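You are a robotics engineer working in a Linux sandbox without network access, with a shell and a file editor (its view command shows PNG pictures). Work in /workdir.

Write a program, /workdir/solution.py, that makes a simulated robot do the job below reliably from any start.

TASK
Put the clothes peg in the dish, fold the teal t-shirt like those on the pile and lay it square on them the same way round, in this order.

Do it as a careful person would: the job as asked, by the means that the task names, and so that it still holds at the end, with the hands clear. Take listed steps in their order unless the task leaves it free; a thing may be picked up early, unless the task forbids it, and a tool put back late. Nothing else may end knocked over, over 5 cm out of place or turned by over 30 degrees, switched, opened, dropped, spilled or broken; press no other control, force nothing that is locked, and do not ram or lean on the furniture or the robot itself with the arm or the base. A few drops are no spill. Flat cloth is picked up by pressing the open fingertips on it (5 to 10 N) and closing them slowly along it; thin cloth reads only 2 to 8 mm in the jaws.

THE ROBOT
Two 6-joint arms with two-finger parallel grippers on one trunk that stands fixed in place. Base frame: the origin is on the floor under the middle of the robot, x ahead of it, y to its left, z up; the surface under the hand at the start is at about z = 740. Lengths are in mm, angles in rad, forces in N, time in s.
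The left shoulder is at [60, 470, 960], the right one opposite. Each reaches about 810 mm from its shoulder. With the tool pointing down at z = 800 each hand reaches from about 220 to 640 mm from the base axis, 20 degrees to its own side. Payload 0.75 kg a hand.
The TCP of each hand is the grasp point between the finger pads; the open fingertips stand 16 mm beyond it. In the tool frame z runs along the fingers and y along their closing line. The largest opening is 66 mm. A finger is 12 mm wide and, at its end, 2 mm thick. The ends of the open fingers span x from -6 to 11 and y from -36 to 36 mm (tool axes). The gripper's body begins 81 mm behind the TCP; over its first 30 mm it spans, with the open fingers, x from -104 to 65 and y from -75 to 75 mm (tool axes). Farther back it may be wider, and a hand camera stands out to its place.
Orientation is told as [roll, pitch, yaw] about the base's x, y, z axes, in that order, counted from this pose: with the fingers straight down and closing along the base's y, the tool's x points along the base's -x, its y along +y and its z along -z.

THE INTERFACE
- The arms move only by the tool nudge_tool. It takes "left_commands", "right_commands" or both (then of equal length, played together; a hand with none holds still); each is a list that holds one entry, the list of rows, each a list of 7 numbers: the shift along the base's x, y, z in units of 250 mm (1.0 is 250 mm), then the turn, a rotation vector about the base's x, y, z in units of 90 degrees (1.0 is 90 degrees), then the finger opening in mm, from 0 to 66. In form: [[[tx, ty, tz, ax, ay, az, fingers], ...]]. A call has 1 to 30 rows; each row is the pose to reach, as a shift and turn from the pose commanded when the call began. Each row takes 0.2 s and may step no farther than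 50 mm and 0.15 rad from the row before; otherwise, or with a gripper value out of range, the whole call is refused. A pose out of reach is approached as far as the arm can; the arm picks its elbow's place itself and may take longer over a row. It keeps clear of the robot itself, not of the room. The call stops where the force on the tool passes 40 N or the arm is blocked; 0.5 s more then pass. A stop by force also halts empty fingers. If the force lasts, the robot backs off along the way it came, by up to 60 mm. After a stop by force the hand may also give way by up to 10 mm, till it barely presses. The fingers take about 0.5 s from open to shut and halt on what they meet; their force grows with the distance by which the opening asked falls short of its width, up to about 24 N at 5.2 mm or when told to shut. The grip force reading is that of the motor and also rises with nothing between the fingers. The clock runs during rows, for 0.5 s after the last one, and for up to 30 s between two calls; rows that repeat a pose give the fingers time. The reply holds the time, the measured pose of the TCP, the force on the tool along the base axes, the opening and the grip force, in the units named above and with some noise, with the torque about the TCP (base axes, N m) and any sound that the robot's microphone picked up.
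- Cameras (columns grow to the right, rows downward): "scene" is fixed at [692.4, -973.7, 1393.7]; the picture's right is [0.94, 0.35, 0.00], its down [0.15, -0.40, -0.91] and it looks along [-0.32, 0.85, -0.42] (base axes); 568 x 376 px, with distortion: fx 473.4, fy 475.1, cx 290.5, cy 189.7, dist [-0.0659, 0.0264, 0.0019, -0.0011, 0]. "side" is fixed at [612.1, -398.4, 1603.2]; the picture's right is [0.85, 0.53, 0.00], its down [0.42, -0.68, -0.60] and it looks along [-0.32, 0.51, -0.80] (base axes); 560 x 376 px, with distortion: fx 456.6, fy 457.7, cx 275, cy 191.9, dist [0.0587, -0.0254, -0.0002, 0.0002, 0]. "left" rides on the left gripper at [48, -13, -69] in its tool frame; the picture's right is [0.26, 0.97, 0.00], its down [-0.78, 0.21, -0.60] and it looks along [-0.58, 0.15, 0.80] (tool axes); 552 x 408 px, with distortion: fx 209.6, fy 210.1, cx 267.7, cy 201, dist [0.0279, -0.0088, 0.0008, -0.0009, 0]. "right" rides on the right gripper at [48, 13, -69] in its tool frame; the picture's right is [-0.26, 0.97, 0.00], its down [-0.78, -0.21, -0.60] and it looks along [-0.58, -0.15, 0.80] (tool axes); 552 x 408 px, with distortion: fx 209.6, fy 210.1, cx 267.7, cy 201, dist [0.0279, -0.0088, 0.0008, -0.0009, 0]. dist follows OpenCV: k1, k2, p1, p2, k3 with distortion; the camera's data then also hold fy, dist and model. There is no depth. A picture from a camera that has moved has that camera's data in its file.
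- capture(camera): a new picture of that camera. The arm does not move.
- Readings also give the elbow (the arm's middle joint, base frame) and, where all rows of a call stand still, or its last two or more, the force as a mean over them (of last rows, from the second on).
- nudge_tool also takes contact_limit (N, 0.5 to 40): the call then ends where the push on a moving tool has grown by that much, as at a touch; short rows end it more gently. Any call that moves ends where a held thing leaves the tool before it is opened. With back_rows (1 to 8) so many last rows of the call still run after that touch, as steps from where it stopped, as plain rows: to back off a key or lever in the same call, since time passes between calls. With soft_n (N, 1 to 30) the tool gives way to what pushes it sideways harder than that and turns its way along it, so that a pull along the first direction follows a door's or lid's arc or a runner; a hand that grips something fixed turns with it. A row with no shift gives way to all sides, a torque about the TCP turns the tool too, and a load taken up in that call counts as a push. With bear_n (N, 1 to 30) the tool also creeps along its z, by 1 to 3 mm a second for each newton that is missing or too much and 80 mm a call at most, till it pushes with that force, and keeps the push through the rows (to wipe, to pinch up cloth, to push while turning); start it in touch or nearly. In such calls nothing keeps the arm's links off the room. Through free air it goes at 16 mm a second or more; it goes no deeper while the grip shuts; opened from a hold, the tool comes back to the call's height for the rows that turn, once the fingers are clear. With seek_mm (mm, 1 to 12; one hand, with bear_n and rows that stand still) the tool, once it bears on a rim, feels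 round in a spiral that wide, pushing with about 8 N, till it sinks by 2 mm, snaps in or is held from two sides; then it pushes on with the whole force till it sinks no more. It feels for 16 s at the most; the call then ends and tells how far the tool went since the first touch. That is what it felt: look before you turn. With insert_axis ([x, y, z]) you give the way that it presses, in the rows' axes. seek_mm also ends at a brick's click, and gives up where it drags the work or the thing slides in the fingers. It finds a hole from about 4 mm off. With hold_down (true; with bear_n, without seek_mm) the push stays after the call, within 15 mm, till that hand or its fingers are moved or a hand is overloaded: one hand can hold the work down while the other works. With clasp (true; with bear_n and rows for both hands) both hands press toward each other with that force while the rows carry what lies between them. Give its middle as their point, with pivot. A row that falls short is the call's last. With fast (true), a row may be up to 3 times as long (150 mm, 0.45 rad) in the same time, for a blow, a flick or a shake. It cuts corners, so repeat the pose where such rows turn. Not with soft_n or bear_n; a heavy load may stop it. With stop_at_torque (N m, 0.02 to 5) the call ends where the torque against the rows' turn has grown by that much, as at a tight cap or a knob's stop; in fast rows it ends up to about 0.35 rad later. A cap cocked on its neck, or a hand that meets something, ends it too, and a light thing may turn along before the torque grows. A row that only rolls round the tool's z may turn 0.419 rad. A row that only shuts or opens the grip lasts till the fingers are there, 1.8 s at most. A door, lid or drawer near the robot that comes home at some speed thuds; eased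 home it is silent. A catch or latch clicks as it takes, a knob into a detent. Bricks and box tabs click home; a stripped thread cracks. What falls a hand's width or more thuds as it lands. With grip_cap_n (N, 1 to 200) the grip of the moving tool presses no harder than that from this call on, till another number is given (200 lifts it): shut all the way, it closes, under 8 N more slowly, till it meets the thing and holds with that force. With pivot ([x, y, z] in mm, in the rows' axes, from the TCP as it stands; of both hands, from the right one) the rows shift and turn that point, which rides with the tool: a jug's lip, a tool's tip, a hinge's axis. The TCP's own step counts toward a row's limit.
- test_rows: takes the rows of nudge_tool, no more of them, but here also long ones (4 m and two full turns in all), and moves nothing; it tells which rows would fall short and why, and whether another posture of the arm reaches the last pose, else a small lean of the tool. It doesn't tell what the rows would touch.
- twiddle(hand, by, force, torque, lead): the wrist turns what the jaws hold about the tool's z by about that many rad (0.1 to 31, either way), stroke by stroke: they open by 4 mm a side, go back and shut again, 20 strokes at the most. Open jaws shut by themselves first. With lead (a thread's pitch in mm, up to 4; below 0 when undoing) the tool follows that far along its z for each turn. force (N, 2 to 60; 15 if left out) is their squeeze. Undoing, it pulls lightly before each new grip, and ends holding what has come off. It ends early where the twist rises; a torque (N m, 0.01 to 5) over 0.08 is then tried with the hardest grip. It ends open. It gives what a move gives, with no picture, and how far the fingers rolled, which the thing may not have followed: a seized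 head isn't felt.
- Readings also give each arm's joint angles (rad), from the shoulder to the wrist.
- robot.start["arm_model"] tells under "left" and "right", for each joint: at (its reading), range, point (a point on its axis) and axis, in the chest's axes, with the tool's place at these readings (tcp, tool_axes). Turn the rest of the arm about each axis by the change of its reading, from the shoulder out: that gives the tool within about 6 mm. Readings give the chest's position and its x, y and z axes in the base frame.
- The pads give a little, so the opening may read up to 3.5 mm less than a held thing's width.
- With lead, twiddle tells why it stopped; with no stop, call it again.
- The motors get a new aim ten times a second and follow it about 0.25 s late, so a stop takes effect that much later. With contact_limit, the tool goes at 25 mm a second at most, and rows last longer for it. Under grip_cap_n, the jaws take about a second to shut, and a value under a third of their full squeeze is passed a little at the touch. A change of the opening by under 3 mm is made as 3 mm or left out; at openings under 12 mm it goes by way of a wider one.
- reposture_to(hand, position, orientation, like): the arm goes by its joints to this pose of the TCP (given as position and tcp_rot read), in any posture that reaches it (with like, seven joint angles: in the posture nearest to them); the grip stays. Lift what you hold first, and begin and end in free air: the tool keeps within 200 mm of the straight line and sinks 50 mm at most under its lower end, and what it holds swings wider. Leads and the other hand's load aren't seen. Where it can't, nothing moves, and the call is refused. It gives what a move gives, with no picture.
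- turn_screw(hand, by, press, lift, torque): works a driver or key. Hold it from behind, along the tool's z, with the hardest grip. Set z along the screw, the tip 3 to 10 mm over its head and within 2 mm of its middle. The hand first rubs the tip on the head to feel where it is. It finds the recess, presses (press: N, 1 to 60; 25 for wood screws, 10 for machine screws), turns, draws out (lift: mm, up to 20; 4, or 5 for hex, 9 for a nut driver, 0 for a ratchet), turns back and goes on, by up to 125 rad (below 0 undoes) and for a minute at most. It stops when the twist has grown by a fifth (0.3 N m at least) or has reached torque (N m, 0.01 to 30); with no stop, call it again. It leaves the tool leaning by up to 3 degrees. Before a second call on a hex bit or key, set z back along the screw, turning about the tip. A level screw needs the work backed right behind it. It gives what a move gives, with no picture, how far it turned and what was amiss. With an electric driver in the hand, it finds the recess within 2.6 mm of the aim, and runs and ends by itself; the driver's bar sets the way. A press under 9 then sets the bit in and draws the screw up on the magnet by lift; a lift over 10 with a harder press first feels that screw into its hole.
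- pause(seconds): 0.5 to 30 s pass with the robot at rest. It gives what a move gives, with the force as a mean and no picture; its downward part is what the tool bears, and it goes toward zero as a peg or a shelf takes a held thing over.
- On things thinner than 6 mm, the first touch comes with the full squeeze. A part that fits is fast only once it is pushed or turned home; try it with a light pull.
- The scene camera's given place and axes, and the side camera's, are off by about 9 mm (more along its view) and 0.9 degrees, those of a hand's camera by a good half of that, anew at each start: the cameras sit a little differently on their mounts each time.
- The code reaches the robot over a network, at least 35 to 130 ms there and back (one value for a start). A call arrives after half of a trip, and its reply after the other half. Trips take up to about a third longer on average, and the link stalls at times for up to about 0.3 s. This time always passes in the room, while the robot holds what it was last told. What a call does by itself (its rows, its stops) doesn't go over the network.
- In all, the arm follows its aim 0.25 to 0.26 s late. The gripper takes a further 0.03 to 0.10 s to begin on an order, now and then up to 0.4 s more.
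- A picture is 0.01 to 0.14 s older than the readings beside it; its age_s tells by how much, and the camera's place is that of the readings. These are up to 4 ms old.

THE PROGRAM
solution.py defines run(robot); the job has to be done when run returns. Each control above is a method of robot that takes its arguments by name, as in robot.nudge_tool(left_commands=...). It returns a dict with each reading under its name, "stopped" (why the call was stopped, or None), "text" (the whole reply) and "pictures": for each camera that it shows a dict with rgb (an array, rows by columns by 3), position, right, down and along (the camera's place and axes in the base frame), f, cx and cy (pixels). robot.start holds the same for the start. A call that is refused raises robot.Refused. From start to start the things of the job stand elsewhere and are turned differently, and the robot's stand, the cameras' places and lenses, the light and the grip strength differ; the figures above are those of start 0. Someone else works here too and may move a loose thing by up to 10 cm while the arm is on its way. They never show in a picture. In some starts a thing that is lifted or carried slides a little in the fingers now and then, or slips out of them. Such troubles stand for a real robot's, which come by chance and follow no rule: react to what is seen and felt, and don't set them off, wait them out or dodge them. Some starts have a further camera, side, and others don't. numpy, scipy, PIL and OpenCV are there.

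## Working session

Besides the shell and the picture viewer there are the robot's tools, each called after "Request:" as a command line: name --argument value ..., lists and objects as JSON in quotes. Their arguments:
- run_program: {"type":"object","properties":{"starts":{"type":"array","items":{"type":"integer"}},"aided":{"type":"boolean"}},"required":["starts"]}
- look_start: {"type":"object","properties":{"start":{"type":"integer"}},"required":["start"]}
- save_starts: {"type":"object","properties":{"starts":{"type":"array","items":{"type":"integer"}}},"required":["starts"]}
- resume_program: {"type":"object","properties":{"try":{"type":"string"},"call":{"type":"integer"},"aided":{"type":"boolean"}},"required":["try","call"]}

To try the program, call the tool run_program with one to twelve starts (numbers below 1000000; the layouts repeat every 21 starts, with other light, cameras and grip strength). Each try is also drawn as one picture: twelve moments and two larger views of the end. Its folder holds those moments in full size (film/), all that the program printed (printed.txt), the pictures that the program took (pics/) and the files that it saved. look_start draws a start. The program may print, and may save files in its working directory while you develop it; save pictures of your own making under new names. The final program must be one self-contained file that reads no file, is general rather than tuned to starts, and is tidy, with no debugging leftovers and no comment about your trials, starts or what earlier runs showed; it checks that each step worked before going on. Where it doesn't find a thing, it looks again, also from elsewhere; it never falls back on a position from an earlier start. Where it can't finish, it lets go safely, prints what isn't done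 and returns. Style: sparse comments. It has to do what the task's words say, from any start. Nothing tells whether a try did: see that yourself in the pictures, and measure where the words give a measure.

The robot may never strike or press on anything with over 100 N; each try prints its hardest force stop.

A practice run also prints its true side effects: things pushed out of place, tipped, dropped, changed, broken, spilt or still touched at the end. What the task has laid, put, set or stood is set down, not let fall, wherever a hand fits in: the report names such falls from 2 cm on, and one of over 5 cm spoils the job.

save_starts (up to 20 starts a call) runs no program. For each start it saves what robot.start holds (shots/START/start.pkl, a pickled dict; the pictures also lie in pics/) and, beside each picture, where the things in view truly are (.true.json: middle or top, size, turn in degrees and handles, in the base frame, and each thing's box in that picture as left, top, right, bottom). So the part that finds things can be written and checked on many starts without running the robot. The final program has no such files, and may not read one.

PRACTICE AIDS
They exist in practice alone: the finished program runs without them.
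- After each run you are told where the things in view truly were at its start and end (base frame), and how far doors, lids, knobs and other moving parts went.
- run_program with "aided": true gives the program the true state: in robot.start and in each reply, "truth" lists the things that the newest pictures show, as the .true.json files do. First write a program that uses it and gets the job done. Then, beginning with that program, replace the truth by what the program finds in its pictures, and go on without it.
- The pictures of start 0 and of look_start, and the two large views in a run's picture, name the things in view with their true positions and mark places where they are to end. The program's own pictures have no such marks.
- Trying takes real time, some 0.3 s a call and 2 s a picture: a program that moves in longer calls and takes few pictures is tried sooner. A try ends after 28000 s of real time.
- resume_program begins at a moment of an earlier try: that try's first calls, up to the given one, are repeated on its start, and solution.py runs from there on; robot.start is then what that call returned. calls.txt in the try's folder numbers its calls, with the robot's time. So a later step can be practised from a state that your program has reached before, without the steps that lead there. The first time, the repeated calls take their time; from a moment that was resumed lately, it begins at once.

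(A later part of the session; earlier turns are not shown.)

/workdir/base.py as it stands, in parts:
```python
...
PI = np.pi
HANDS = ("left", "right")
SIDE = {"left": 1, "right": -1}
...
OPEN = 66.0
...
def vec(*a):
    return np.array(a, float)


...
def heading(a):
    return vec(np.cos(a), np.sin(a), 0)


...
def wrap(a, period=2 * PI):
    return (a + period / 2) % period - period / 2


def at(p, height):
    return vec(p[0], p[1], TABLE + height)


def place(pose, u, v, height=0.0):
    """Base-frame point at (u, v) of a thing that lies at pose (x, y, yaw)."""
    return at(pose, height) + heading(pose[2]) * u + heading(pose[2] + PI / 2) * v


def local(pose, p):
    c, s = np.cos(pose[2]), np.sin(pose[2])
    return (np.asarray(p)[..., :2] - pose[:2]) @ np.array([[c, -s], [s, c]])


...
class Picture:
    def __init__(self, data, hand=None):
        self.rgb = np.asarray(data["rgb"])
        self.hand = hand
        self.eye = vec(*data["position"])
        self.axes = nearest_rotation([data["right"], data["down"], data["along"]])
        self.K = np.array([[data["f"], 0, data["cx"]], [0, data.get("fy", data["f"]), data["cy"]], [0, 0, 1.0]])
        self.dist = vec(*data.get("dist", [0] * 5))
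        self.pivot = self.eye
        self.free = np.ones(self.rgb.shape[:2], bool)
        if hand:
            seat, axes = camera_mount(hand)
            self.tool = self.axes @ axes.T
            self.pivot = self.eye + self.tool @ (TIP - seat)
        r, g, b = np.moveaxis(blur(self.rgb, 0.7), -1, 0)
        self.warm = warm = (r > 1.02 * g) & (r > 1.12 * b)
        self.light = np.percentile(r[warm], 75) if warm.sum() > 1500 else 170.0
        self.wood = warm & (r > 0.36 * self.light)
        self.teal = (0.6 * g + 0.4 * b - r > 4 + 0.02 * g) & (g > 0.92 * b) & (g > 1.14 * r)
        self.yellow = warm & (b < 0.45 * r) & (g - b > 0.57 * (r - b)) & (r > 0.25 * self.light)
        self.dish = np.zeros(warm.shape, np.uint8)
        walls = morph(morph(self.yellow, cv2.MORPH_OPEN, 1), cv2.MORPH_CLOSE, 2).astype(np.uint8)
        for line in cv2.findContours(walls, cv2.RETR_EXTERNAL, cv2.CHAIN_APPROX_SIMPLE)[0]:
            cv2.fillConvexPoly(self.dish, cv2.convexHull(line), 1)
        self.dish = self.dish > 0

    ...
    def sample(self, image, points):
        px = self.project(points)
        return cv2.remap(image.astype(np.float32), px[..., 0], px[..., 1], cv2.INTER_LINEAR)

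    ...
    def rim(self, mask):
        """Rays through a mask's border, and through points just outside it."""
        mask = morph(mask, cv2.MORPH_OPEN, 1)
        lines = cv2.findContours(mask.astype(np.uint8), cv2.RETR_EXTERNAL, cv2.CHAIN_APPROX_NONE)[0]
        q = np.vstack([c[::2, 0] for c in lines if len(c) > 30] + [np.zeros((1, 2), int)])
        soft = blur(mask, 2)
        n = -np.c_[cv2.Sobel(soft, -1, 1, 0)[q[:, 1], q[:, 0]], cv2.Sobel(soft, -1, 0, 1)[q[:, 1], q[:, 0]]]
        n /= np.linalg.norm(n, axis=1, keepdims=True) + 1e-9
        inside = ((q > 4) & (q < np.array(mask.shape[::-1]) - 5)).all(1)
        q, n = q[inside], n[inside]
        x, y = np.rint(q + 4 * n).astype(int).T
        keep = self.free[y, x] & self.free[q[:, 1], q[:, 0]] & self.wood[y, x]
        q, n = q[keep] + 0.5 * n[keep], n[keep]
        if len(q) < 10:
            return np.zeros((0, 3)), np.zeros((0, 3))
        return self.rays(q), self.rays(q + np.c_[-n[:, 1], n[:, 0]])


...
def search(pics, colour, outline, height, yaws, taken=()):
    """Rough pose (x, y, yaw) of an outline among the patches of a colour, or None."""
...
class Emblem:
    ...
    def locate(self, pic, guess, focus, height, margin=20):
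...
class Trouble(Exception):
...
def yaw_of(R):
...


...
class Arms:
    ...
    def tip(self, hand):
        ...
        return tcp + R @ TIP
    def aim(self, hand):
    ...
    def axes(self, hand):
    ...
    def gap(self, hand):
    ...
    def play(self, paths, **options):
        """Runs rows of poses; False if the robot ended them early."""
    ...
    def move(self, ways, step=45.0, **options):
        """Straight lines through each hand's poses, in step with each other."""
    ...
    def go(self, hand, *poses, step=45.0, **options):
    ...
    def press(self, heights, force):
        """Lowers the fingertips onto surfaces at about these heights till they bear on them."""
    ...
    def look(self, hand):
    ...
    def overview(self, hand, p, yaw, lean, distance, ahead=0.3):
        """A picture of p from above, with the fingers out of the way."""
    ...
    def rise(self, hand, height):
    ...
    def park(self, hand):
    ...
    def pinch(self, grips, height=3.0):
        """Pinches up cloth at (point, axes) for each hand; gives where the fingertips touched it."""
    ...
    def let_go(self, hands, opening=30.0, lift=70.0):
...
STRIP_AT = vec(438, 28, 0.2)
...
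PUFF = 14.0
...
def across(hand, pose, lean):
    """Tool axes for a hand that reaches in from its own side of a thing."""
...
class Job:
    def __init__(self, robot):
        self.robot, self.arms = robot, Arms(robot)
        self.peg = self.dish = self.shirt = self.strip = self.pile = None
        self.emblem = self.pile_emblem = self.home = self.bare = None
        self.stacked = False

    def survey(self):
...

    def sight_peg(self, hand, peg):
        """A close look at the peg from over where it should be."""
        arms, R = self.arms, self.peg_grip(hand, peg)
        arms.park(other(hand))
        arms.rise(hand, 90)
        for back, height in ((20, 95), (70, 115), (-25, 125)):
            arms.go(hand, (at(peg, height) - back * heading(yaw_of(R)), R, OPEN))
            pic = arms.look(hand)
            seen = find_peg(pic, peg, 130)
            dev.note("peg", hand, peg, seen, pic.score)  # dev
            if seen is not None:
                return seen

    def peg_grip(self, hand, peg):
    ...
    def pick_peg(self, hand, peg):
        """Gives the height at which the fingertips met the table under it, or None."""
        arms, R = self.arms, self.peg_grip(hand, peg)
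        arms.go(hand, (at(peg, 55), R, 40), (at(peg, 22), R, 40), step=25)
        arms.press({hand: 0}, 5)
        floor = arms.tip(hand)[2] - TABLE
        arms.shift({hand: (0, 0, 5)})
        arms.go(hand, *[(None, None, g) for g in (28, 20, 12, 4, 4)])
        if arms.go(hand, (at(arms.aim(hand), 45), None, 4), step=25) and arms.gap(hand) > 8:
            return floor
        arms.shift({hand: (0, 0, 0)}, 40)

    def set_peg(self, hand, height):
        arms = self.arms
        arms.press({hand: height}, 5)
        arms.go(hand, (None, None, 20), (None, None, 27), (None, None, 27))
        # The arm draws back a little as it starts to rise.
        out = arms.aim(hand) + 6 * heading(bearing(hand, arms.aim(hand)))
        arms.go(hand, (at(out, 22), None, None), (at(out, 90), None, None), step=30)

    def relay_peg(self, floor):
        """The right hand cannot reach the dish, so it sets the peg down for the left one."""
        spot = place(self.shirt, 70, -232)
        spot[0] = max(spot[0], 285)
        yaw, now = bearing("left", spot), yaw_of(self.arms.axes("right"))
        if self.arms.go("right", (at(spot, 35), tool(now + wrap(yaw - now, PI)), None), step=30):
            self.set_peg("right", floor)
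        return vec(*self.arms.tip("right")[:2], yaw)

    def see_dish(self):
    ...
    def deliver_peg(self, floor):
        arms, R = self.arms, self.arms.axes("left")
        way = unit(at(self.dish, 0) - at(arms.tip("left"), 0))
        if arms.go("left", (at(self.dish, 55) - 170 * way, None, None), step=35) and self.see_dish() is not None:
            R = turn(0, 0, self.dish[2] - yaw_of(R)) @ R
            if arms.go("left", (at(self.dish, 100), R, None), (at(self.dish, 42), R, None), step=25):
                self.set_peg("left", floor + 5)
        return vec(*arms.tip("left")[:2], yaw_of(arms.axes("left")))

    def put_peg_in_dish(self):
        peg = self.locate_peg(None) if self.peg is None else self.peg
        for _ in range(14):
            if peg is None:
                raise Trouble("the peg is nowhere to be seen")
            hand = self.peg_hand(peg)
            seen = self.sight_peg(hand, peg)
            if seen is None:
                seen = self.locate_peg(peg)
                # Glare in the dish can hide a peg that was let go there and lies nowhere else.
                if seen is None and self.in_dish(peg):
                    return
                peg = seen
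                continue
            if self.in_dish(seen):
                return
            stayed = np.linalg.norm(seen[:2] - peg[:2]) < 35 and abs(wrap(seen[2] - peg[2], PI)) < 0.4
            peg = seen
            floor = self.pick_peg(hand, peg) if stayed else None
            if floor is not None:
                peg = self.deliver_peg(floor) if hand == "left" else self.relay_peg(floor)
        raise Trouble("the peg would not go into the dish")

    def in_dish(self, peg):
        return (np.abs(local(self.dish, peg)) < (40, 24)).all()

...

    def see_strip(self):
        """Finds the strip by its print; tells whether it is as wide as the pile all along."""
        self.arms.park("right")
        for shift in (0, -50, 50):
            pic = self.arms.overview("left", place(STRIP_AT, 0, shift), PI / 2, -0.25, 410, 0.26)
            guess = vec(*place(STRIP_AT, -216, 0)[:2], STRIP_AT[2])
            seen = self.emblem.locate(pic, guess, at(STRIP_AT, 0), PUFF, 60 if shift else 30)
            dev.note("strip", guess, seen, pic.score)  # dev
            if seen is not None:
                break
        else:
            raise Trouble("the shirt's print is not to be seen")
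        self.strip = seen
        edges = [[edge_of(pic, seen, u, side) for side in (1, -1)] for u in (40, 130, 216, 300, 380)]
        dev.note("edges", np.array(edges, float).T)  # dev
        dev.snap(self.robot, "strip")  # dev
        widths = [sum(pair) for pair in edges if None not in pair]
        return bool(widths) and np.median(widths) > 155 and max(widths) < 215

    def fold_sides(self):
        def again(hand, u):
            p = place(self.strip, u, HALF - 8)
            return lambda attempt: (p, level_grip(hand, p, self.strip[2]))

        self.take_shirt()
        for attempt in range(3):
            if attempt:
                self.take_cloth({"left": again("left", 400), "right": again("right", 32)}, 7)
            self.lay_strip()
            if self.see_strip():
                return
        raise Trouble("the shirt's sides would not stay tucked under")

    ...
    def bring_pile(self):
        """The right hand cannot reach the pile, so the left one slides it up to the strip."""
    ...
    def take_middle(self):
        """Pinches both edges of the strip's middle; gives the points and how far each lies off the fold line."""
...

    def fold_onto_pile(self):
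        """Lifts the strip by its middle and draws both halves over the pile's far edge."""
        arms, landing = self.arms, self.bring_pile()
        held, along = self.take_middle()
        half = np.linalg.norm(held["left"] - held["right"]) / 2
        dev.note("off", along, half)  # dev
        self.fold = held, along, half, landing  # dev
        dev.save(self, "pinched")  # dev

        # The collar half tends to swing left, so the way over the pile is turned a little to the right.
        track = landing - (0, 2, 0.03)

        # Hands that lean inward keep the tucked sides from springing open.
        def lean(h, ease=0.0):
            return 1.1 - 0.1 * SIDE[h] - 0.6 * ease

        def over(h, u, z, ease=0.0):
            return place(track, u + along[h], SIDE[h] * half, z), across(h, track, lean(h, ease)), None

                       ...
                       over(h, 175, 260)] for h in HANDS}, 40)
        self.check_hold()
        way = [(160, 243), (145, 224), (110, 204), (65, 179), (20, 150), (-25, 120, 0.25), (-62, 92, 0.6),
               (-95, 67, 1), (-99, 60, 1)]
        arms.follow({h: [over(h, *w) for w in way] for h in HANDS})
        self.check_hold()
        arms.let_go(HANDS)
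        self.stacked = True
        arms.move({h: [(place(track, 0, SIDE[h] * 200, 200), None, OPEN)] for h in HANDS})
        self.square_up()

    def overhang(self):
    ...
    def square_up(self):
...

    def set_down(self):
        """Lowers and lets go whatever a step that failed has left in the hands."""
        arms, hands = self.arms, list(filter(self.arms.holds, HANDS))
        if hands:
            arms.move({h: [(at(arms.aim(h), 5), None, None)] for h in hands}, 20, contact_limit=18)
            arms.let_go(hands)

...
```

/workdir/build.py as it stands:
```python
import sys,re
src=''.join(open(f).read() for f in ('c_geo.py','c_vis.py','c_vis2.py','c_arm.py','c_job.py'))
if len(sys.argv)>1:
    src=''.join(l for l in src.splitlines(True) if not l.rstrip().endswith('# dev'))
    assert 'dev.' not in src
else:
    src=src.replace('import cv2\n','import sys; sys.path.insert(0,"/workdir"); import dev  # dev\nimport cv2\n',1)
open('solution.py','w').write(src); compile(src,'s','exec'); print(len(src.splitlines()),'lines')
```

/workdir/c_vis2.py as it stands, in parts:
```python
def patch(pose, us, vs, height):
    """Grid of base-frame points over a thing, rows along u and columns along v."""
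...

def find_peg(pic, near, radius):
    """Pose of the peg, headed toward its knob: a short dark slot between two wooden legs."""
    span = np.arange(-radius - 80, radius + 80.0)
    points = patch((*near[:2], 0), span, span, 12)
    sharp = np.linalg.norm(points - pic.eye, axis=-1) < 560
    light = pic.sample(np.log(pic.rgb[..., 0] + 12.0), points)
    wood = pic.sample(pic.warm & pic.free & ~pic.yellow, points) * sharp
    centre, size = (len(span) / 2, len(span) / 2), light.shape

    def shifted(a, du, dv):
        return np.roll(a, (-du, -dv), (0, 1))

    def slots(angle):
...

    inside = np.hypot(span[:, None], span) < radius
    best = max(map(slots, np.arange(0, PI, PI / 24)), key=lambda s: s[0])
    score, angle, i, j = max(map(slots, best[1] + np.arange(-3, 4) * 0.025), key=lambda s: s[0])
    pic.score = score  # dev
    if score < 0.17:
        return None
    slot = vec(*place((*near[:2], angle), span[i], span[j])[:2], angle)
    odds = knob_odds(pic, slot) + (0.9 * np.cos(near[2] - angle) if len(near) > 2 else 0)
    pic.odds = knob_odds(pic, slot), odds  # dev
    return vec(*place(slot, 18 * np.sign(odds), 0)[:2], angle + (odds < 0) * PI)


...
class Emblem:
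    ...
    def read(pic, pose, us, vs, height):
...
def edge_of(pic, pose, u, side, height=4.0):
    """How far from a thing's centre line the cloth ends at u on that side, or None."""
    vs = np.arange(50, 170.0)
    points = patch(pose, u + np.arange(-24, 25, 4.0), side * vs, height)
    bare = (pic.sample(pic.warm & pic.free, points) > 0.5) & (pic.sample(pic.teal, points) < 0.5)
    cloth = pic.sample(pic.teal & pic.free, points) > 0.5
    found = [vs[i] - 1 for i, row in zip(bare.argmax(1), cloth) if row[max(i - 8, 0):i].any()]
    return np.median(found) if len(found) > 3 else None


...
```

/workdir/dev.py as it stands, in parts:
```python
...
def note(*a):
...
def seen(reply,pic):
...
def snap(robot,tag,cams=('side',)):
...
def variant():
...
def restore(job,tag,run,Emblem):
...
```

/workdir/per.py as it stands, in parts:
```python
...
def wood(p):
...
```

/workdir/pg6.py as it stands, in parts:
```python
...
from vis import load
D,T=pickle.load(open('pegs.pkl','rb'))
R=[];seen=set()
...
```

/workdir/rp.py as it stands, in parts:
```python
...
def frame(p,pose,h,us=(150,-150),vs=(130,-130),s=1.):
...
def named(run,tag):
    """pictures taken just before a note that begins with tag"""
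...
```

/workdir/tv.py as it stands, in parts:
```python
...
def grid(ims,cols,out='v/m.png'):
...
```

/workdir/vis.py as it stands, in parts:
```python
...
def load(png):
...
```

```bash
cd /workdir; python3 - <<'E'
def sub(s,o,n):
    assert s.count(o)==1,(s.count(o),o)
    return s.replace(o,n)
s=open('c_vis.py').read()
s=sub(s,'''        self.warm = warm = (r > 1.02 * g) & (r > 1.12 * b)
''','''        warm = (r > 1.02 * g) & (r > 1.12 * b)
        self.glare = (r > 225) & (r > 0.95 * g)
        self.warm = warm | self.glare
''')
s=sub(s,'& self.wood[y, x]','& (self.wood | self.glare)[y, x]')
open('c_vis.py','w').write(s)
s=open('c_vis2.py').read()
s=sub(s,'vs = np.arange(50, 170.0)','vs = np.arange(56, 170.0)')
s=sub(s,'def find_peg(pic, near, radius):','def find_peg(pic, near, radius, trust=0.0):')
s=sub(s,'(0.9 * np.cos(near[2] - angle) if len(near) > 2 else 0)','(trust * np.cos(near[2] - angle) if trust else 0)')
s=sub(s,'''"""Pose of the peg, headed toward its knob: a short dark slot between two wooden legs."""''','''"""Pose of the peg, headed toward its knob: a short dark slot between two wooden legs.

    trust is the log odds that the knob points the same way as in near.
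    """''')
open('c_vis2.py','w').write(s)
s=open('c_job.py').read()
s=sub(s,'''    def sight_peg(self, hand, peg):
        """A close look at the peg from over where it should be."""''','''    def sight_peg(self, hand, peg, trust):
        """A close look from over where the peg should be; gives the picture and the peg's pose, or None."""''')
s=sub(s,'''            seen = find_peg(pic, peg, 130)
            dev.note("peg", hand, peg, seen, pic.score)  # dev
            if seen is not None:
                return seen
''','''            seen = find_peg(pic, peg, 130, trust)
            dev.note("peg", hand, peg, seen, pic.score, getattr(pic, "odds", None), dev.true_peg())  # dev
            if seen is not None:
                break
        return pic, seen
''')
s=sub(s,'''        arms.go(hand, *[(None, None, g) for g in (28, 20, 12, 4, 4)])
''','''        arms.go(hand, *[(None, None, g) for g in (28, 20, 12, 4, 4)])
        self.grip = local((*arms.tip(hand)[:2], yaw_of(R)), peg)[0], PI * (np.cos(peg[2] - yaw_of(R)) < 0)
''')
s=sub(s,'''    def set_peg(self, hand, height):''','''    def under_hand(self, hand):
        """The pose of the peg as the hand took it."""
        (ahead, flip), yaw = self.grip, yaw_of(self.arms.axes(hand))
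        return vec(*(self.arms.tip(hand) + ahead * heading(yaw))[:2], yaw + flip)

    def set_peg(self, hand, height):''')
s=sub(s,'''        return vec(*self.arms.tip("right")[:2], yaw)
''','')
s=sub(s,'''            if arms.go("left", (at(self.dish, 100), R, None), (at(self.dish, 42), R, None), step=25):
                self.set_peg("left", floor + 5)
        return vec(*arms.tip("left")[:2], yaw_of(arms.axes("left")))
''','''            spot = place(self.dish, -self.grip[0], 0)
            if arms.go("left", (at(spot, 100), R, None), (at(spot, 42), R, None), step=25):
                self.set_peg("left", floor + 5)
''')
s=sub(s,'''        for _ in range(14):
            if peg is None:''','''        for attempt in range(16):
            if peg is None:''')
s=sub(s,'seen = self.sight_peg(hand, peg)','pic, seen = self.sight_peg(hand, peg, 0.9 if attempt else 0)')
s=sub(s,'''            if self.in_dish(seen):
                return
''','''            if self.in_dish(seen) and pic.sample(pic.dish, patch(seen, vec(-46, 46), vec(0), 12)).min() > 0.5:
                return
''')
s=sub(s,'abs(wrap(seen[2] - peg[2], PI)) < 0.4','abs(wrap(seen[2] - peg[2])) < 0.4')
s=sub(s,'''                peg = self.deliver_peg(floor) if hand == "left" else self.relay_peg(floor)
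''','''                (self.deliver_peg if hand == "left" else self.relay_peg)(floor)
                self.set_down()
                peg = self.under_hand(hand)
''')
s=sub(s,'self.emblem = self.pile_emblem = self.home = self.bare = None','self.grip = self.emblem = self.pile_emblem = self.home = self.bare = None')
s=sub(s,'return (np.abs(local(self.dish, peg)) < (40, 24)).all()','return (np.abs(local(self.dish, peg)) < (42, 26)).all()')
open('c_job.py','w').write(s)
open('dev.py','a').write('''
def true_peg():
    return [[*t['centre'],np.radians(t['yaw']+180),t['tilt']] for t in TRUTH[0] if t['name']=='clothes peg']
''')
E
python3 build.py; cp solution.py base.py; cat > pg7.py <<'E'
from rp import *
import pickle
D,T=pickle.load(open('pegs.pkl','rb'))
o=[]
for n,(r,i,p,s,t) in enumerate(D):
    if s[1]>350:
        q=find_peg(p,s+(0,0,PI*(n in(3,16))*0),130,.9)
        m=[u for u in range(30,90,2) if p.sample(p.dish,patch(q,vec(-u,u),vec(0),12)).min()>.5]
        o.append((n,max(m+[0])))
print(o)
P=named('022_start142','strip')
for p in P[:1]:
    print([[edge_of(p,vec(226,-18,.2),u,s) for u in (40,130,216,300,380)] for s in(1,-1)])
grid([frame(p,vec(438,28,.2),4,(250,-250),(190,-190),1.3) for p in P],3,'v/a.png')
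E
python3 pg7.py; grep "^    strip" runs/022_start142/notes.txt
```

```text
1224 lines
[(1, 72), (3, 40), (6, 60), (8, 76), (11, 66), (14, 80), (16, 42), (19, 78), (22, 66), (25, 66), (28, 68), (31, 76), (34, 68), (37, 52), (39, 76), (42, 64), (44, 78), (46, 82), (49, 58), (52, 58), (55, 62), (58, 76)]
[[np.float64(81.5), np.float64(80.0), np.float64(80.0), np.float64(81.0), None], [np.float64(93.0), np.float64(91.0), np.float64(91.0), np.float64(89.0), np.float64(87.0)]]
    strip [226,-15,0.20] [229,-28,0.21] 0.97
    strip [226,-15,0.20] [232,-13,0.18] 0.97
    strip [226,-15,0.20] [231,-26,0.24] 0.97
```

View /workdir/v/a.png

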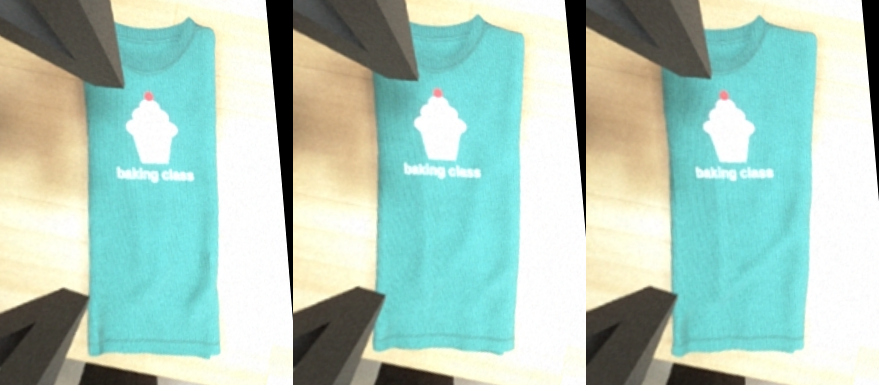

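```bash
cd /workdir; cat > st5.py <<'E'
import re,sys,os,numpy as np
nan=np.nan
for r in sorted(os.listdir('runs')):
    if not any(r.startswith(a) for a in sys.argv[1:]): continue
    L=open(f'runs/{r}/notes.txt').read().split('\n')
    g=lambda t:[l.split() for l in L if l.startswith('    '+t)]
    if not g('K laid'): continue
    P=[eval(l[-1]) for l in g('pinched')]; K=np.array(eval(g('K laid')[0][2])); C=np.array(eval(g('C laid')[0][2]))
    E=np.array(eval(g('edges')[-1][1])) if g('edges') else np.zeros((2,5))
    q=lambda a,b:next((k for k in K if k[0]*a>0 and k[1]*b>0),[nan,nan])
    off=g('off')
    print(r[:3],r[9:].ljust(4),'gap',P[1:],'edgeR',np.nanmax(E[1]),E[1,2],'farL',q(1,1)[1],'farR',q(1,-1)[1],'nearL',q(-1,1)[1],'nearR',q(-1,-1)[1],'nearU',q(-1,1)[0],q(-1,-1)[0],'hem',C[0,1],C[1,1],'neck',C[4,:2].round(),' '.join(off[0][1:]).replace('left:','').replace('right:','') if off else '')
E
python3 st5.py 019 020 021 022 | sed 's/\.0 / /g; s/, /,/g'
```

```text
019 24   gap [[3.5,3.2],[5.1,4.5]] edgeR 93 93 farL 104 farR -84 nearL 82 nearR -89 nearU -93 -89 hem 31 -63 neck [112.  16.] 1.04 -1.86 64
019 28   gap [[3.6,3.2],[4.3,6.2]] edgeR 79 79 farL 91 farR -96 nearL 78 nearR -75 nearU -100 -100 hem 12 -59 neck [111.   4.] -0.95 -3.1 54
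019 29   gap [[3.5,3.5],[3.5,4.9]] edgeR 99 87 farL 125 farR -77 nearL 89 nearR -84 nearU -102 -104 hem 80 -41 neck [99.  1.] -3.9 -2.4 66
019 30   gap [[4.7,3.1],[4.3,3.1],[5.1,3.5]] edgeR 81 80 farL 59 farR -140 nearL 69 nearR -88 nearU -99 -111 hem 3 -104 neck [109.   8.] -0.54 -1.61 62
019 32   gap [[3.4,3.4],[7.5,4.4]] edgeR 85 84 farL 116 farR -76 nearL 83 nearR -90 nearU -104 -95 hem 73 -75 neck [100.   4.] -1.76 -1.93 62
019 34   gap [[3.0,1.8],[3.0,2.3],[3.0,3.9],[3.2,6.9]] edgeR 123 105 farL 113 farR -100 nearL 92 nearR -107 nearU -87 -94 hem 80 -104 neck [121. -12.] -2.1 -0.22 74
019 36   gap [[3.2,5.8],[3.2,3.2],[4.7,5.8]] edgeR 93 84 farL 104 farR -73 nearL 78 nearR -80 nearU -93 -89 hem 40 -29 neck [109  18] 2.7 -2.3 58
019 65   gap [[4.8,3.1],[7.7,5.0]] edgeR 88 88 farL 79 farR -97 nearL 84 nearR -87 nearU -101 -102 hem 67 -24 neck [93. -4.] -0.69 -1.09 64
021 24   gap [[3.8,3.8],[7.0,6.1]] edgeR 91 89 farL 104 farR -87 nearL 81 nearR -89 nearU -93 -97 hem 42 -66 neck [101.  14.] 0.54 -1.86 62
021 28   gap [[3.7,3.0],[4.6,5.6]] edgeR 87 84 farL 99 farR -78 nearL 82 nearR -76 nearU -88 -89 hem 29 -24 neck [109.  11.] 0.56 1.40 57
021 29   gap [[3.5,3.5],[4.9,4.2]] edgeR 86 85 farL 111 farR -91 nearL 86 nearR -83 nearU -106 -97 hem 49 -45 neck [100  17] -1.58 -0.91 65
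021 30   gap [[3.9,3.1],[6.2,4.7]] edgeR 84 80 farL 101 farR -67 nearL 69 nearR -90 nearU -97 -93 hem 1.64 -44 neck [106.   7.] 0.13 -0.39 57
021 32   gap [[4.1,3.4],[8.2,4.8]] edgeR 90 88 farL 103 farR -77 nearL 87 nearR -84 nearU -100 -95 hem 64 -56 neck [107.  11.] -0.39 -2.2 64
021 34   gap [[4.1,3.0],[5.1,6.7]] edgeR 99 97 farL 91 farR -95 nearL 86 nearR -98 nearU -101 -95 hem 33 -61 neck [109.   9.] -2.5 -1.87 73
021 36   gap [[3.6,3.2],[4.7,5.0]] edgeR 107 91 farL 86 farR -95 nearL 68 nearR -87 nearU -99 -99 hem 64 -55 neck [98.  2.] 0.88 -2.1 61
021 65   gap [[3.6,3.1],[7.4,7.2]] edgeR 84 82 farL 88 farR -97 nearL 76 nearR -93 nearU -92 -95 hem 47 -34 neck [109.  -8.] 5.6 1.80 59
022 126  gap [[3.0,3.0],[7.2,5.3]] edgeR 94 90 farL 90 farR -104 nearL 85 nearR -87 nearU -99 -107 hem 32 -24 neck [101.  -8.] 8.1 3.9 60
022 127  gap [[4.5,3.4],[4.5,4.9]] edgeR 80 80 farL 95 farR -78 nearL 75 nearR -94 nearU -104 -102 hem 46 -24 neck [97.  2.] 3.4 -2.5 58
022 130  gap [[3.4,3.8],[6.7,4.1]] edgeR 87 87 farL 102 farR -113 nearL 87 nearR -83 nearU -107 -111 hem 16 -107 neck [103.  14.] 1.06 -1.63 64
022 132  gap [[3.5,4.4],[6.2,7.7]] edgeR 99 90 farL 102 farR -89 nearL 79 nearR -87 nearU -101 -116 hem 6 -87 neck [105.  20.] -1.00 -3.1 62
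022 138  gap [[4.3,3.8],[6.2,4.1]] edgeR 97 85 farL 95 farR -114 nearL 82 nearR -80 nearU -107 -110 hem 8.7 -55 neck [82.  4.] -0.67 -1.03 56
022 140  gap [[3.9,3.5],[6.6,5.2]] edgeR 100 95 farL 89 farR -106 nearL 83 nearR -90 nearU -105 -100 hem 51 -47 neck [116.  -6.] 0.48 3.2 68
022 144  gap [[3.6,3.6],[6.5,5.8]] edgeR 90 84 farL 84 farR -95 nearL 80 nearR -86 nearU -106 -115 hem 17 -62 neck [98. -6.] 0.56 -0.44 56
```

```bash
cd /workdir; python3 - <<'E'
def sub(s,o,n):
    assert s.count(o)==1,(s.count(o),o)
    return s.replace(o,n)
s=open('c_job.py').read()
s=sub(s,'''    def fold_onto_pile(self):
        """Lifts the strip by its middle and draws both halves over the pile's far edge."""
        arms, landing = self.arms, self.bring_pile()
        held, along = self.take_middle()
        half = np.linalg.norm(held["left"] - held["right"]) / 2
''','''    def draw_over_pile(self, landing, held, along):
        """Lifts the strip by its middle and draws both halves over the pile's far edge."""
        arms, half = self.arms, np.linalg.norm(held["left"] - held["right"]) / 2
''')
s=sub(s,'track = landing - (0, 2, 0.03)','track = landing - (0, 0, 0.03)')
s=sub(s,'''None, OPEN)] for h in HANDS})
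        self.square_up()
''','''None, OPEN)] for h in HANDS})
''')
s=sub(s,'''    def set_down(self):''','''    def fold_onto_pile(self):
        self.draw_over_pile(self.bring_pile(), *self.take_middle())
        self.square_up()

    def set_down(self):''')
s=sub(s,'7, 3.8)','7, 4.35)')
i=s.index('    def see_strip(self):'); j=s.index('    def fold_sides(self):')
s=s[:i]+'''    def see_strip(self):
        """Finds the strip by its print; tells whether it is about as wide as the pile wherever that shows."""
        self.arms.park("right")
        self.strip, widths = None, []
        for shift in (0, -50, 50):
            pic = self.arms.overview("left", place(STRIP_AT, 0, shift), PI / 2, -0.25, 410, 0.26)
            guess = vec(*place(STRIP_AT, -216, 0)[:2], STRIP_AT[2])
            seen = self.emblem.locate(pic, guess, at(STRIP_AT, 0), PUFF, 60 if shift else 30)
            dev.note("strip", guess, seen, pic.score)  # dev
            if seen is not None:
                edges = [[edge_of(pic, seen, u, side) for side in (1, -1)] for u in (40, 130, 216, 300, 380)]
                self.strip, widths = seen, [sum(pair) for pair in edges if None not in pair]
                dev.note("edges", np.array(edges, float).T)  # dev
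            if len(widths) > 1:
                break
        if self.strip is None:
            raise Trouble("the shirt's print is not to be seen")
        dev.snap(self.robot, "strip")  # dev
        return not widths or (np.median(widths) > 155 and max(widths) < 218)

'''+s[j:]
open('c_job.py','w').write(s)
E
python3 build.py; cp solution.py base.py; grep SAVED runs/022_start130/notes.txt runs/022_start138/notes.txt; grep -B12 "SAVED pinched" runs/022_start130/notes.txt | cut -c1-200
cat > exp8.py <<'E'

def run(robot):
    job = Job(robot); dev.restore(job,'pinched','022',Emblem); arms=job.arms
    held, along, half, landing = job.fold
    for out in (0, 0, 5, 5):
        R = across("right", job.strip, 0.4)
        p = held["right"] - out * heading(job.strip[2] + PI / 2)
        arms.move({"right": [(at(held["right"], 15), None, None)]})
        arms.let_go(["right"])
        t = arms.pinch({"right": (p, R)}, 7)
        dev.note("again", out, [arms.gap(h) for h in HANDS], local(job.strip, t["right"]) - local(job.strip, held["right"]))
        if arms.gap("right") > 4.35: break
    held.update(t)
    job.draw_over_pile(landing, held, along)
    job.square_up()
E
cat base.py exp8.py > solution.py
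```

```text
1226 lines
runs/022_start130/notes.txt:    SAVED pinched after call 95
runs/022_start130/notes.txt:    SAVED laid after call 111
runs/022_start138/notes.txt:    SAVED pinched after call 88
runs/022_start138/notes.txt:    SAVED laid after call 104
    middle left [224,-13,0.17] 0.94 83
[89] plan<take_cloth t=156 |r 444,-81,811 lag=6,6,-3 F=-7,-5,0 gap=65.7
    look right [0.05,0.14] [0.32,2.4,-4.8] [-1.16,3.8,1.29]
[90] pic right look<plan
    middle right [226,-16,0.15] 1.00 85
[91] pinch<take_cloth t=158 |l 417,85,760 lag=2,-5,2 F=-4,4,2 gap=47.7 |r 437,-47,765 lag=4,3,-3 F=-2,-3,3 gap=48.1
[92] press<pinch t=159 |l 418,85,746 lag=1,-5,1 F=-2,3,2 gap=47.7 |r 438,-46,746 lag=3,3,-5 F=-5,-4,6 gap=47.9
[93] press<pinch t=159 |l 420,82,744 lag=-1,-1,-7 F=-5,6,11 gap=47.5 |r 439,-45,745 lag=1,1,-10 F=-6,-6,10 gap=47.5
[94] pinch<take_cloth t=164 |l 423,79,744 lag=-4,1,-9 F=-0,2,9 gap=6.7 |r 441,-42,745 lag=-1,-1,-12 F=-3,-4,7 gap=4.1
[95] pinch<take_cloth t=165 |l 415,86,775 lag=4,-5,14 F=1,-1,-4 gap=6.7 |r 434,-50,774 lag=7,7,15 F=2,3,-4 gap=4.1
    pinched left:[420,82,740] right:[439,-45,740] [] [6.7,4.1]
    off left:1.06 right:-1.63 64
    SAVED pinched after call 95
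```

Request:
resume_program --try "runs/022_start130" --call 95 --aided true

```text
start 130: the program crashed; ended at 204 s after 23 calls; force stops 0; side effects: class pile was pushed out of place; picture: runs/023_start130/film.png
truly, at the start (base frame, mm): clothes peg middle [334.0, -112.0, 748.0], turned 7.0 degrees; class dish top [545.0, 460.0, 745.0], turned -90.0 degrees; teal t-shirt middle [468.0, 90.0, 742.0], its own corners (two of the hem, then the upper outer ends) [[237.0, 257.0, 742.0], [237.0, -76.0, 742.0], [583.0, -162.0, 743.0], [583.0, 342.0, 743.0]], the middle of its top edge [671.0, 90.0, 742.0], 100% lying open; folded teal t-shirt middle [363.0, 433.0, 771.0], turned -85.0 degrees; folded teal t-shirt middle [364.0, 439.0, 750.0], turned -88.0 degrees; dish middle [545.0, 460.0, 755.0], turned -90.0 degrees; napkin middle [440.0, -330.0, 755.0], its own corners [[436.0, -238.0, 741.0], [396.0, -324.0, 741.0], [435.0, -487.0, 741.0], [569.0, -301.0, 741.0]], 31% lying open; flavour card middle [255.0, -410.0, 773.0], turned -90.0 degrees
truly, at the end (base frame, mm): clothes peg middle [544.0, 453.0, 753.0], turned -91.0 degrees; class dish top [546.0, 460.0, 745.0], turned -90.0 degrees; teal t-shirt middle [334.0, 235.0, 798.0], its own corners (two of the hem, then the upper outer ends) [[437.0, 261.0, 791.0], [398.0, 211.0, 794.0], [383.0, 242.0, 786.0], [395.0, 194.0, 805.0]], the middle of its top edge [452.0, 223.0, 783.0], 28% lying open; flavour card middle [255.0, -410.0, 773.0], turned -90.0 degrees; napkin middle [440.0, -330.0, 755.0], its own corners [[436.0, -238.0, 741.0], [396.0, -324.0, 741.0], [435.0, -487.0, 741.0], [569.0, -301.0, 741.0]], 31% lying open; iced petit four middle [277.0, -530.0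, 764.0], turned -96.0 degrees; folded teal t-shirt middle [359.0, 240.0, 771.0], turned -91.0 degrees; folded teal t-shirt middle [358.0, 242.0, 750.0], turned -94.0 degrees; iced petit four middle [277.0, -607.0, 763.0], turned -92.0 degrees; sample plate middle [277.0, -645.0, 743.0], turned -90.0 degrees; iced petit four middle [277.0, -684.0, 763.0], turned -86.0 degrees; dish middle [546.0, 460.0, 755.0], turned -90.0 degrees
truly, parts that move: door lever turns from 0 (shut) to 40 (open) degrees: -0 at the start, -0 to -0 on the way, -0 at the end
Traceback (most recent call last):
  File "solution.py", line 1241, in run
    job.square_up()
    ~~~~~~~~~~~~~^^
  File "solution.py", line 1184, in square_up
    raise Trouble("the shirt does not lie square on the pile")
<run_path>.Trouble: the shirt does not lie square on the pile
```

Request:
resume_program --try "runs/022_start138" --call 88 --aided true

```text
start 138: the program crashed; ended at 184 s after 22 calls; force stops 0; side effects: class pile was pushed out of place; picture: runs/024_start138/film.png
truly, at the start (base frame, mm): clothes peg middle [272.0, -132.0, 748.0], turned -128.0 degrees; class dish top [495.0, 460.0, 745.0], turned -90.0 degrees; teal t-shirt middle [418.0, 90.0, 742.0], its own corners (two of the hem, then the upper outer ends) [[187.0, 256.0, 742.0], [187.0, -77.0, 742.0], [533.0, -163.0, 743.0], [533.0, 342.0, 743.0]], the middle of its top edge [621.0, 90.0, 742.0], 100% lying open; dish middle [495.0, 460.0, 755.0], turned -90.0 degrees; folded teal t-shirt middle [309.0, 424.0, 771.0], turned -89.0 degrees; folded teal t-shirt middle [307.0, 428.0, 750.0], turned -91.0 degrees; napkin middle [390.0, -330.0, 755.0], its own corners [[386.0, -238.0,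 741.0], [346.0, -324.0, 741.0], [384.0, -487.0, 741.0], [519.0, -301.0, 741.0]], 31% lying open
truly, at the end (base frame, mm): clothes peg middle [483.0, 457.0, 753.0], turned -89.0 degrees; class dish top [490.0, 461.0, 745.0], turned -88.0 degrees; teal t-shirt middle [299.0, 223.0, 799.0], its own corners (two of the hem, then the upper outer ends) [[408.0, 258.0, 786.0], [387.0, 212.0, 786.0], [325.0, 273.0, 790.0], [347.0, 167.0, 807.0]], the middle of its top edge [407.0, 213.0, 784.0], 25% lying open; napkin middle [390.0, -330.0, 755.0], its own corners [[386.0, -238.0, 741.0], [346.0, -324.0, 741.0], [384.0, -487.0, 741.0], [519.0, -301.0, 741.0]], 31% lying open; flavour card middle [205.0, -410.0, 773.0], turned -90.0 degrees; iced petit four middle [227.0, -530.0, 764.0], turned -96.0 degrees; folded teal t-shirt middle [332.0, 238.0, 771.0], turned -83.0 degrees; folded teal t-shirt middle [334.0, 246.0, 750.0], turned -86.0 degrees; iced petit four middle [227.0, -607.0, 763.0], turned -92.0 degrees; dish middle [490.0, 461.0, 755.0], turned -88.0 degrees; sample plate middle [227.0, -645.0, 743.0], turned -90.0 degrees; iced petit four middle [227.0, -684.0, 763.0], turned -86.0 degrees
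truly, parts that move: door lever turns from 0 (shut) to 40 (open) degrees: -0 at the start, -0 to -0 on the way, -0 at the end
Traceback (most recent call last):
  File "solution.py", line 1241, in run
    job.square_up()
    ~~~~~~~~~~~~~^^
  File "solution.py", line 1184, in square_up
    raise Trouble("the shirt does not lie square on the pile")
<run_path>.Trouble: the shirt does not lie square on the pile
```

```bash
cd /workdir; grep -hE "again|packet|[CK] (laid|patted)" runs/023_*/notes.txt runs/024_*/notes.txt | cut -c1-160;  rm -f v/m.png; python3 - <<'E'
from look1 import *
ims=[]
for r in ('023_start130','024_start138'):
    n=sorted(glob.glob(f'runs/{r}/pics/*left.png'))[-1]
    ims.append(cv2.imread(n)[20:330,110:440]); ims.append(cv2.resize(cv2.imread(f'runs/{r}/snap_laid.png')[110:270,230:400],None,fx=1.94,fy=1.94))
grid(ims,4,'v/a.png')
E
```

```text
    again 0 [6.7,6.7] [-0.64,0.13]
    packet [360,244,-0.01] [[-2.1,-8.0],-0.02] 0.93 [[-36,-12],[6.0,0.00]] [352,242,-0.03]
    C laid [[78,22,51],[40,-28,54],[24,2.4,46],[37,-45,65],[93,-15,43]] 822 [66,66] [[359,240,-1.00],[358,242,-4.0]]
    K laid [[76,-104],[91,92],[-105,86],[-133,-82]] [-25,-5.4] 0.28
    again 0 [6.2,6.7] [-0.92,-2.0]
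    packet [329,234,0.12] [[-17,-20],-0.15] 0.94 [[-44,-14],[-2.0,-6.0]] [330,229,0.15]
    C laid [[78,11,46],[51,-33,46],[-2.7,36,50],[6.2,-72,67],[71,-34,44]] 826 [66,66] [[332,238,7.0],[334,246,4.0]]
    K laid [[-123,-88],[74,-91],[86,60],[-113,81]] [-35,-11] 0.25
```

View /workdir/v/a.png

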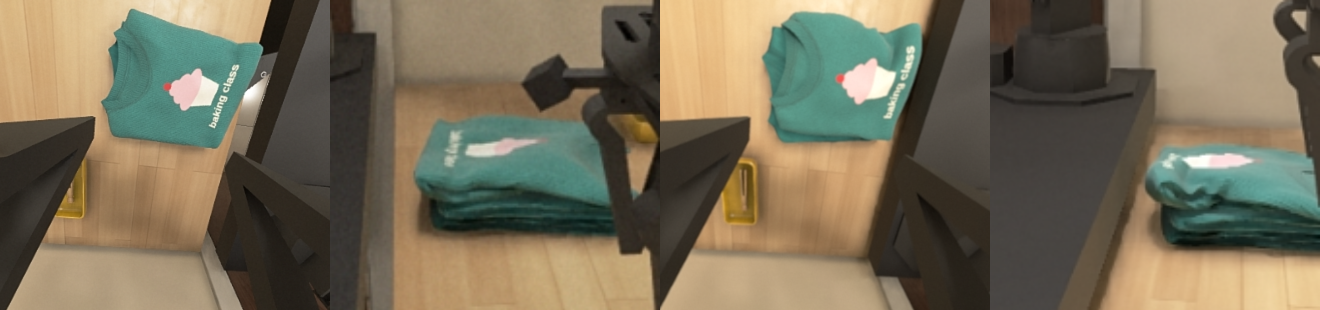

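```bash
cd /workdir; cat > st6.py <<'E'
import re,sys,os,numpy as np
rows=[]
for r in sorted(os.listdir('runs')):
    if not any(r.startswith(a) for a in sys.argv[1:]): continue
    L=open(f'runs/{r}/notes.txt').read().split('\n')
    k=[i for i,l in enumerate(L) if l.startswith('    middle right')]
    if not k: continue
    B=[]
    for l in L[k[0]+1:]:
        if l.startswith('    pinched'): break
        if l.startswith('['): B.append(l)
    last=max(i for i,l in enumerate(B) if 'press' in l)
    for h in 'lr':
        f=lambda l:(lambda m:m and [np.array(eval(x),float) for x in m.groups()])(re.search(r'\|'+h+r' (\S+) lag=(\S+) F=(\S+) gap=([\d.]+)',l))
        P=[f(l) for l in B[:last+1] if f(l)][-1]; C=f(B[last+1]); E=f(B[-1])
        rows.append((float(E[3]),h,r[:3]+r[9:],int(P[0][2]),int(P[1][2]),int(P[2][2]),int(C[0][2]),int(C[1][2]),int(C[2][2]),np.round(C[0]-P[0])[:2].astype(int).tolist()))
rows.sort()
print('gap hand run | press z lag F | closed z lag F | drift')
for q in rows: print(*q,end=' ;  ' if rows.index(q)%2==0 else '\n')
E
python3 st6.py 018 019 020 021 022
```

```text
Traceback (most recent call last):
  File "/workdir/st6.py", line 16, in <module>
    rows.append((float(E[3]),h,r[:3]+r[9:],int(P[0][2]),int(P[1][2]),int(P[2][2]),int(C[0][2]),int(C[1][2]),int(C[2][2]),np.round(C[0]-P[0])[:2].astype(int).tolist()))
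                                                                                      ~^^^
TypeError: 'NoneType' object is not subscriptable
```

```bash
cd /workdir; sed -i "s/        rows.append((float/        if E and C: rows.append((float/" st6.py; python3 st6.py 018 019 020 021 022
```

```text
gap hand run | press z lag F | closed z lag F | drift
3.5 l 01829 743 -7 11 742 -7 9 [1, -3] ;  3.5 r 01829 753 -16 12 753 -16 9 [2, 1]
3.5 r 02030 752 -13 10 751 -14 9 [5, 2] ;  3.8 r 01824 745 -15 11 744 -15 9 [1, 3]
3.9 l 02034 742 -5 10 742 -7 7 [3, -3] ;  4.1 r 022130 745 -10 10 745 -12 7 [2, 3]
4.1 r 022138 750 -12 10 749 -14 10 [2, 1] ;  4.2 r 02129 756 -15 11 756 -16 11 [3, 1]
4.3 r 01836 742 -12 11 741 -12 8 [1, 3] ;  4.3 r 02028 746 -13 12 746 -15 11 [4, 2]
4.4 l 02032 745 -8 10 745 -10 11 [3, -4] ;  4.5 l 02024 746 -6 10 746 -8 8 [2, -3]
4.5 l 022127 749 -4 11 750 -7 11 [2, -4] ;  4.6 l 01834 742 -6 9 741 -6 7 [3, -3]
4.6 l 02065 749 -9 11 749 -11 12 [4, -3] ;  4.6 l 02128 746 -7 9 745 -9 8 [2, -2]
4.7 l 01828 746 -7 10 746 -8 8 [1, -3] ;  4.7 l 01830 749 -4 11 749 -5 6 [3, -2]
4.7 l 02136 752 -5 9 751 -7 9 [3, -6] ;  4.7 r 02130 752 -13 12 751 -15 10 [5, 1]
4.8 l 01832 746 -8 12 745 -8 9 [3, -3] ;  4.8 r 02024 744 -14 11 744 -16 10 [4, 3]
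4.8 r 02132 745 -12 11 744 -14 12 [3, 3] ;  4.9 l 02129 744 -8 11 744 -10 10 [3, -4]
4.9 r 022127 746 -13 11 746 -15 10 [4, 2] ;  5.0 l 01836 751 -4 9 751 -5 5 [2, -4]
5.0 r 01828 747 -10 11 746 -11 10 [1, 2] ;  5.0 r 02036 742 -12 10 742 -14 10 [3, 3]
5.0 r 02136 742 -10 12 742 -12 9 [3, 3] ;  5.1 l 02134 742 -6 10 742 -8 10 [4, -3]
5.2 r 02029 756 -14 11 755 -15 10 [3, 2] ;  5.2 r 022140 746 -17 13 747 0 3 [2, 3]
5.3 r 02034 742 -12 10 742 -14 12 [2, 3] ;  5.3 r 022126 749 -12 11 749 -13 8 [1, 3]
5.4 l 01824 746 -6 9 745 -6 6 [0, -2] ;  5.5 l 01865 749 -6 13 748 -6 8 [4, -1]
5.5 r 01830 750 -11 11 750 -11 8 [5, 1] ;  5.6 l 02029 743 -8 9 743 -10 10 [3, -4]
5.6 r 02128 746 -15 9 746 -17 10 [3, 2] ;  5.8 r 022144 747 -14 11 747 -15 10 [4, 2]
5.9 l 02030 749 -11 12 749 -13 11 [6, -3] ;  6.1 r 02032 745 -10 9 745 -12 8 [4, 3]
6.1 r 02124 745 -15 10 744 -16 8 [3, 4] ;  6.2 l 02130 749 -7 11 749 -10 9 [4, -2]
6.2 l 022132 747 -5 10 747 -7 9 [2, -2] ;  6.2 l 022138 752 -8 10 752 -10 10 [3, -3]
6.2 r 01865 749 -11 11 748 -12 11 [1, 3] ;  6.2 r 02065 749 -15 11 749 -16 11 [3, 2]
6.5 l 022144 748 -8 13 749 -10 11 [5, -3] ;  6.6 l 022140 743 -1 9 743 0 1 [2, -3]
6.7 l 022130 744 -7 11 744 -9 9 [3, -3] ;  6.7 r 02134 742 -9 10 741 -11 8 [2, 3]
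7.0 l 02124 746 -9 12 746 -11 11 [4, -4] ;  7.1 r 01834 742 -11 10 742 -12 9 [1, 3]
7.2 l 022126 749 -21 13 749 -23 12 [3, -1] ;  7.2 r 02165 749 -17 12 749 -19 13 [4, 1]
7.4 l 02165 749 -3 10 749 -5 8 [3, -1] ;  7.6 l 02036 753 -7 11 752 -9 10 [3, -2]
7.7 r 022132 748 -10 10 748 -12 11 [3, 2] ;  7.9 l 02028 746 -19 12 746 -21 10 [2, -2]
8.2 l 02132 745 -4 10 745 -6 9 [3, -3] ;  8.2 r 01832 746 -7 10 745 -7 6 [1, 3]
```

```bash
cd /workdir; cat > exp9.py <<'E'

def pinch2(self, grips, height, force, width):
    self.move({h: [(at(p, height + 55), R, width), (at(p, height + 15), R, width)] for h, (p, R) in grips.items()}, 25)
    self.press({h: height for h in grips}, force)
    touched = {h: at(self.tip(h), 0) for h in grips}
    closing = [*np.arange(width - 5, 2, -5), 0, 0, 0]
    if not self.play({h: [(self.aim(h) - (0, 0, 1.5 + 0.7 * (i % 2)), self.command[h][1], g) for i, g in enumerate(closing)]
                      for h in grips}):
        self.shift({h: (0, 0, -5) for h in grips}, 0)
    self.move({h: [(at(self.aim(h), height + 42), None, 0)] for h in grips}, 25)
    return touched

def run(robot):
    import itertools, random
    job = Job(robot); arms=job.arms
    job.survey(); job.fold_sides()
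    V=list(itertools.product((24,15),(9,15),(48,60))); random.Random(dev.variant()*100+int(job.pile[1])).shuffle(V)
    for u,(inset,force,width) in zip((208,140,75,175,110,208,140,75),V):
        grips={}
        for h in HANDS:
            side, R = SIDE[h], across(h, job.strip, 0.4)
            arms.rise(h,100); arms.go(h,(place(job.strip,u,side*150,130),R,OPEN))
        for h in HANDS:
            side, R = SIDE[h], across(h, job.strip, 0.4)
            arms.go(h, (place(job.strip, u, side * 95, 68), R, OPEN))
            edge = edge_of(arms.look(h), job.strip, u, side)
            if edge is not None: grips[h]=place(job.strip,u,side*(edge-inset)),R
        t=pinch2(arms,grips,7,force,width)
        for h in grips: dev.note("RES",h,u,inset,force,width,float(arms.gap(h)))
        arms.move({h:[(at(t[h],20),None,None)] for h in grips},20)
        arms.press({h:7 for h in grips},6)
        arms.move({h:[(None,None,g) for g in np.arange(12,width+1,6.0)] for h in grips})
        arms.shift({h:(0,0,70) for h in grips})
        if u==208: dev.snap(robot,f"spread{width}{force}{inset}")
    job.see_strip()
E
cat base.py exp9.py > solution.py
```

```text
(no output)
```

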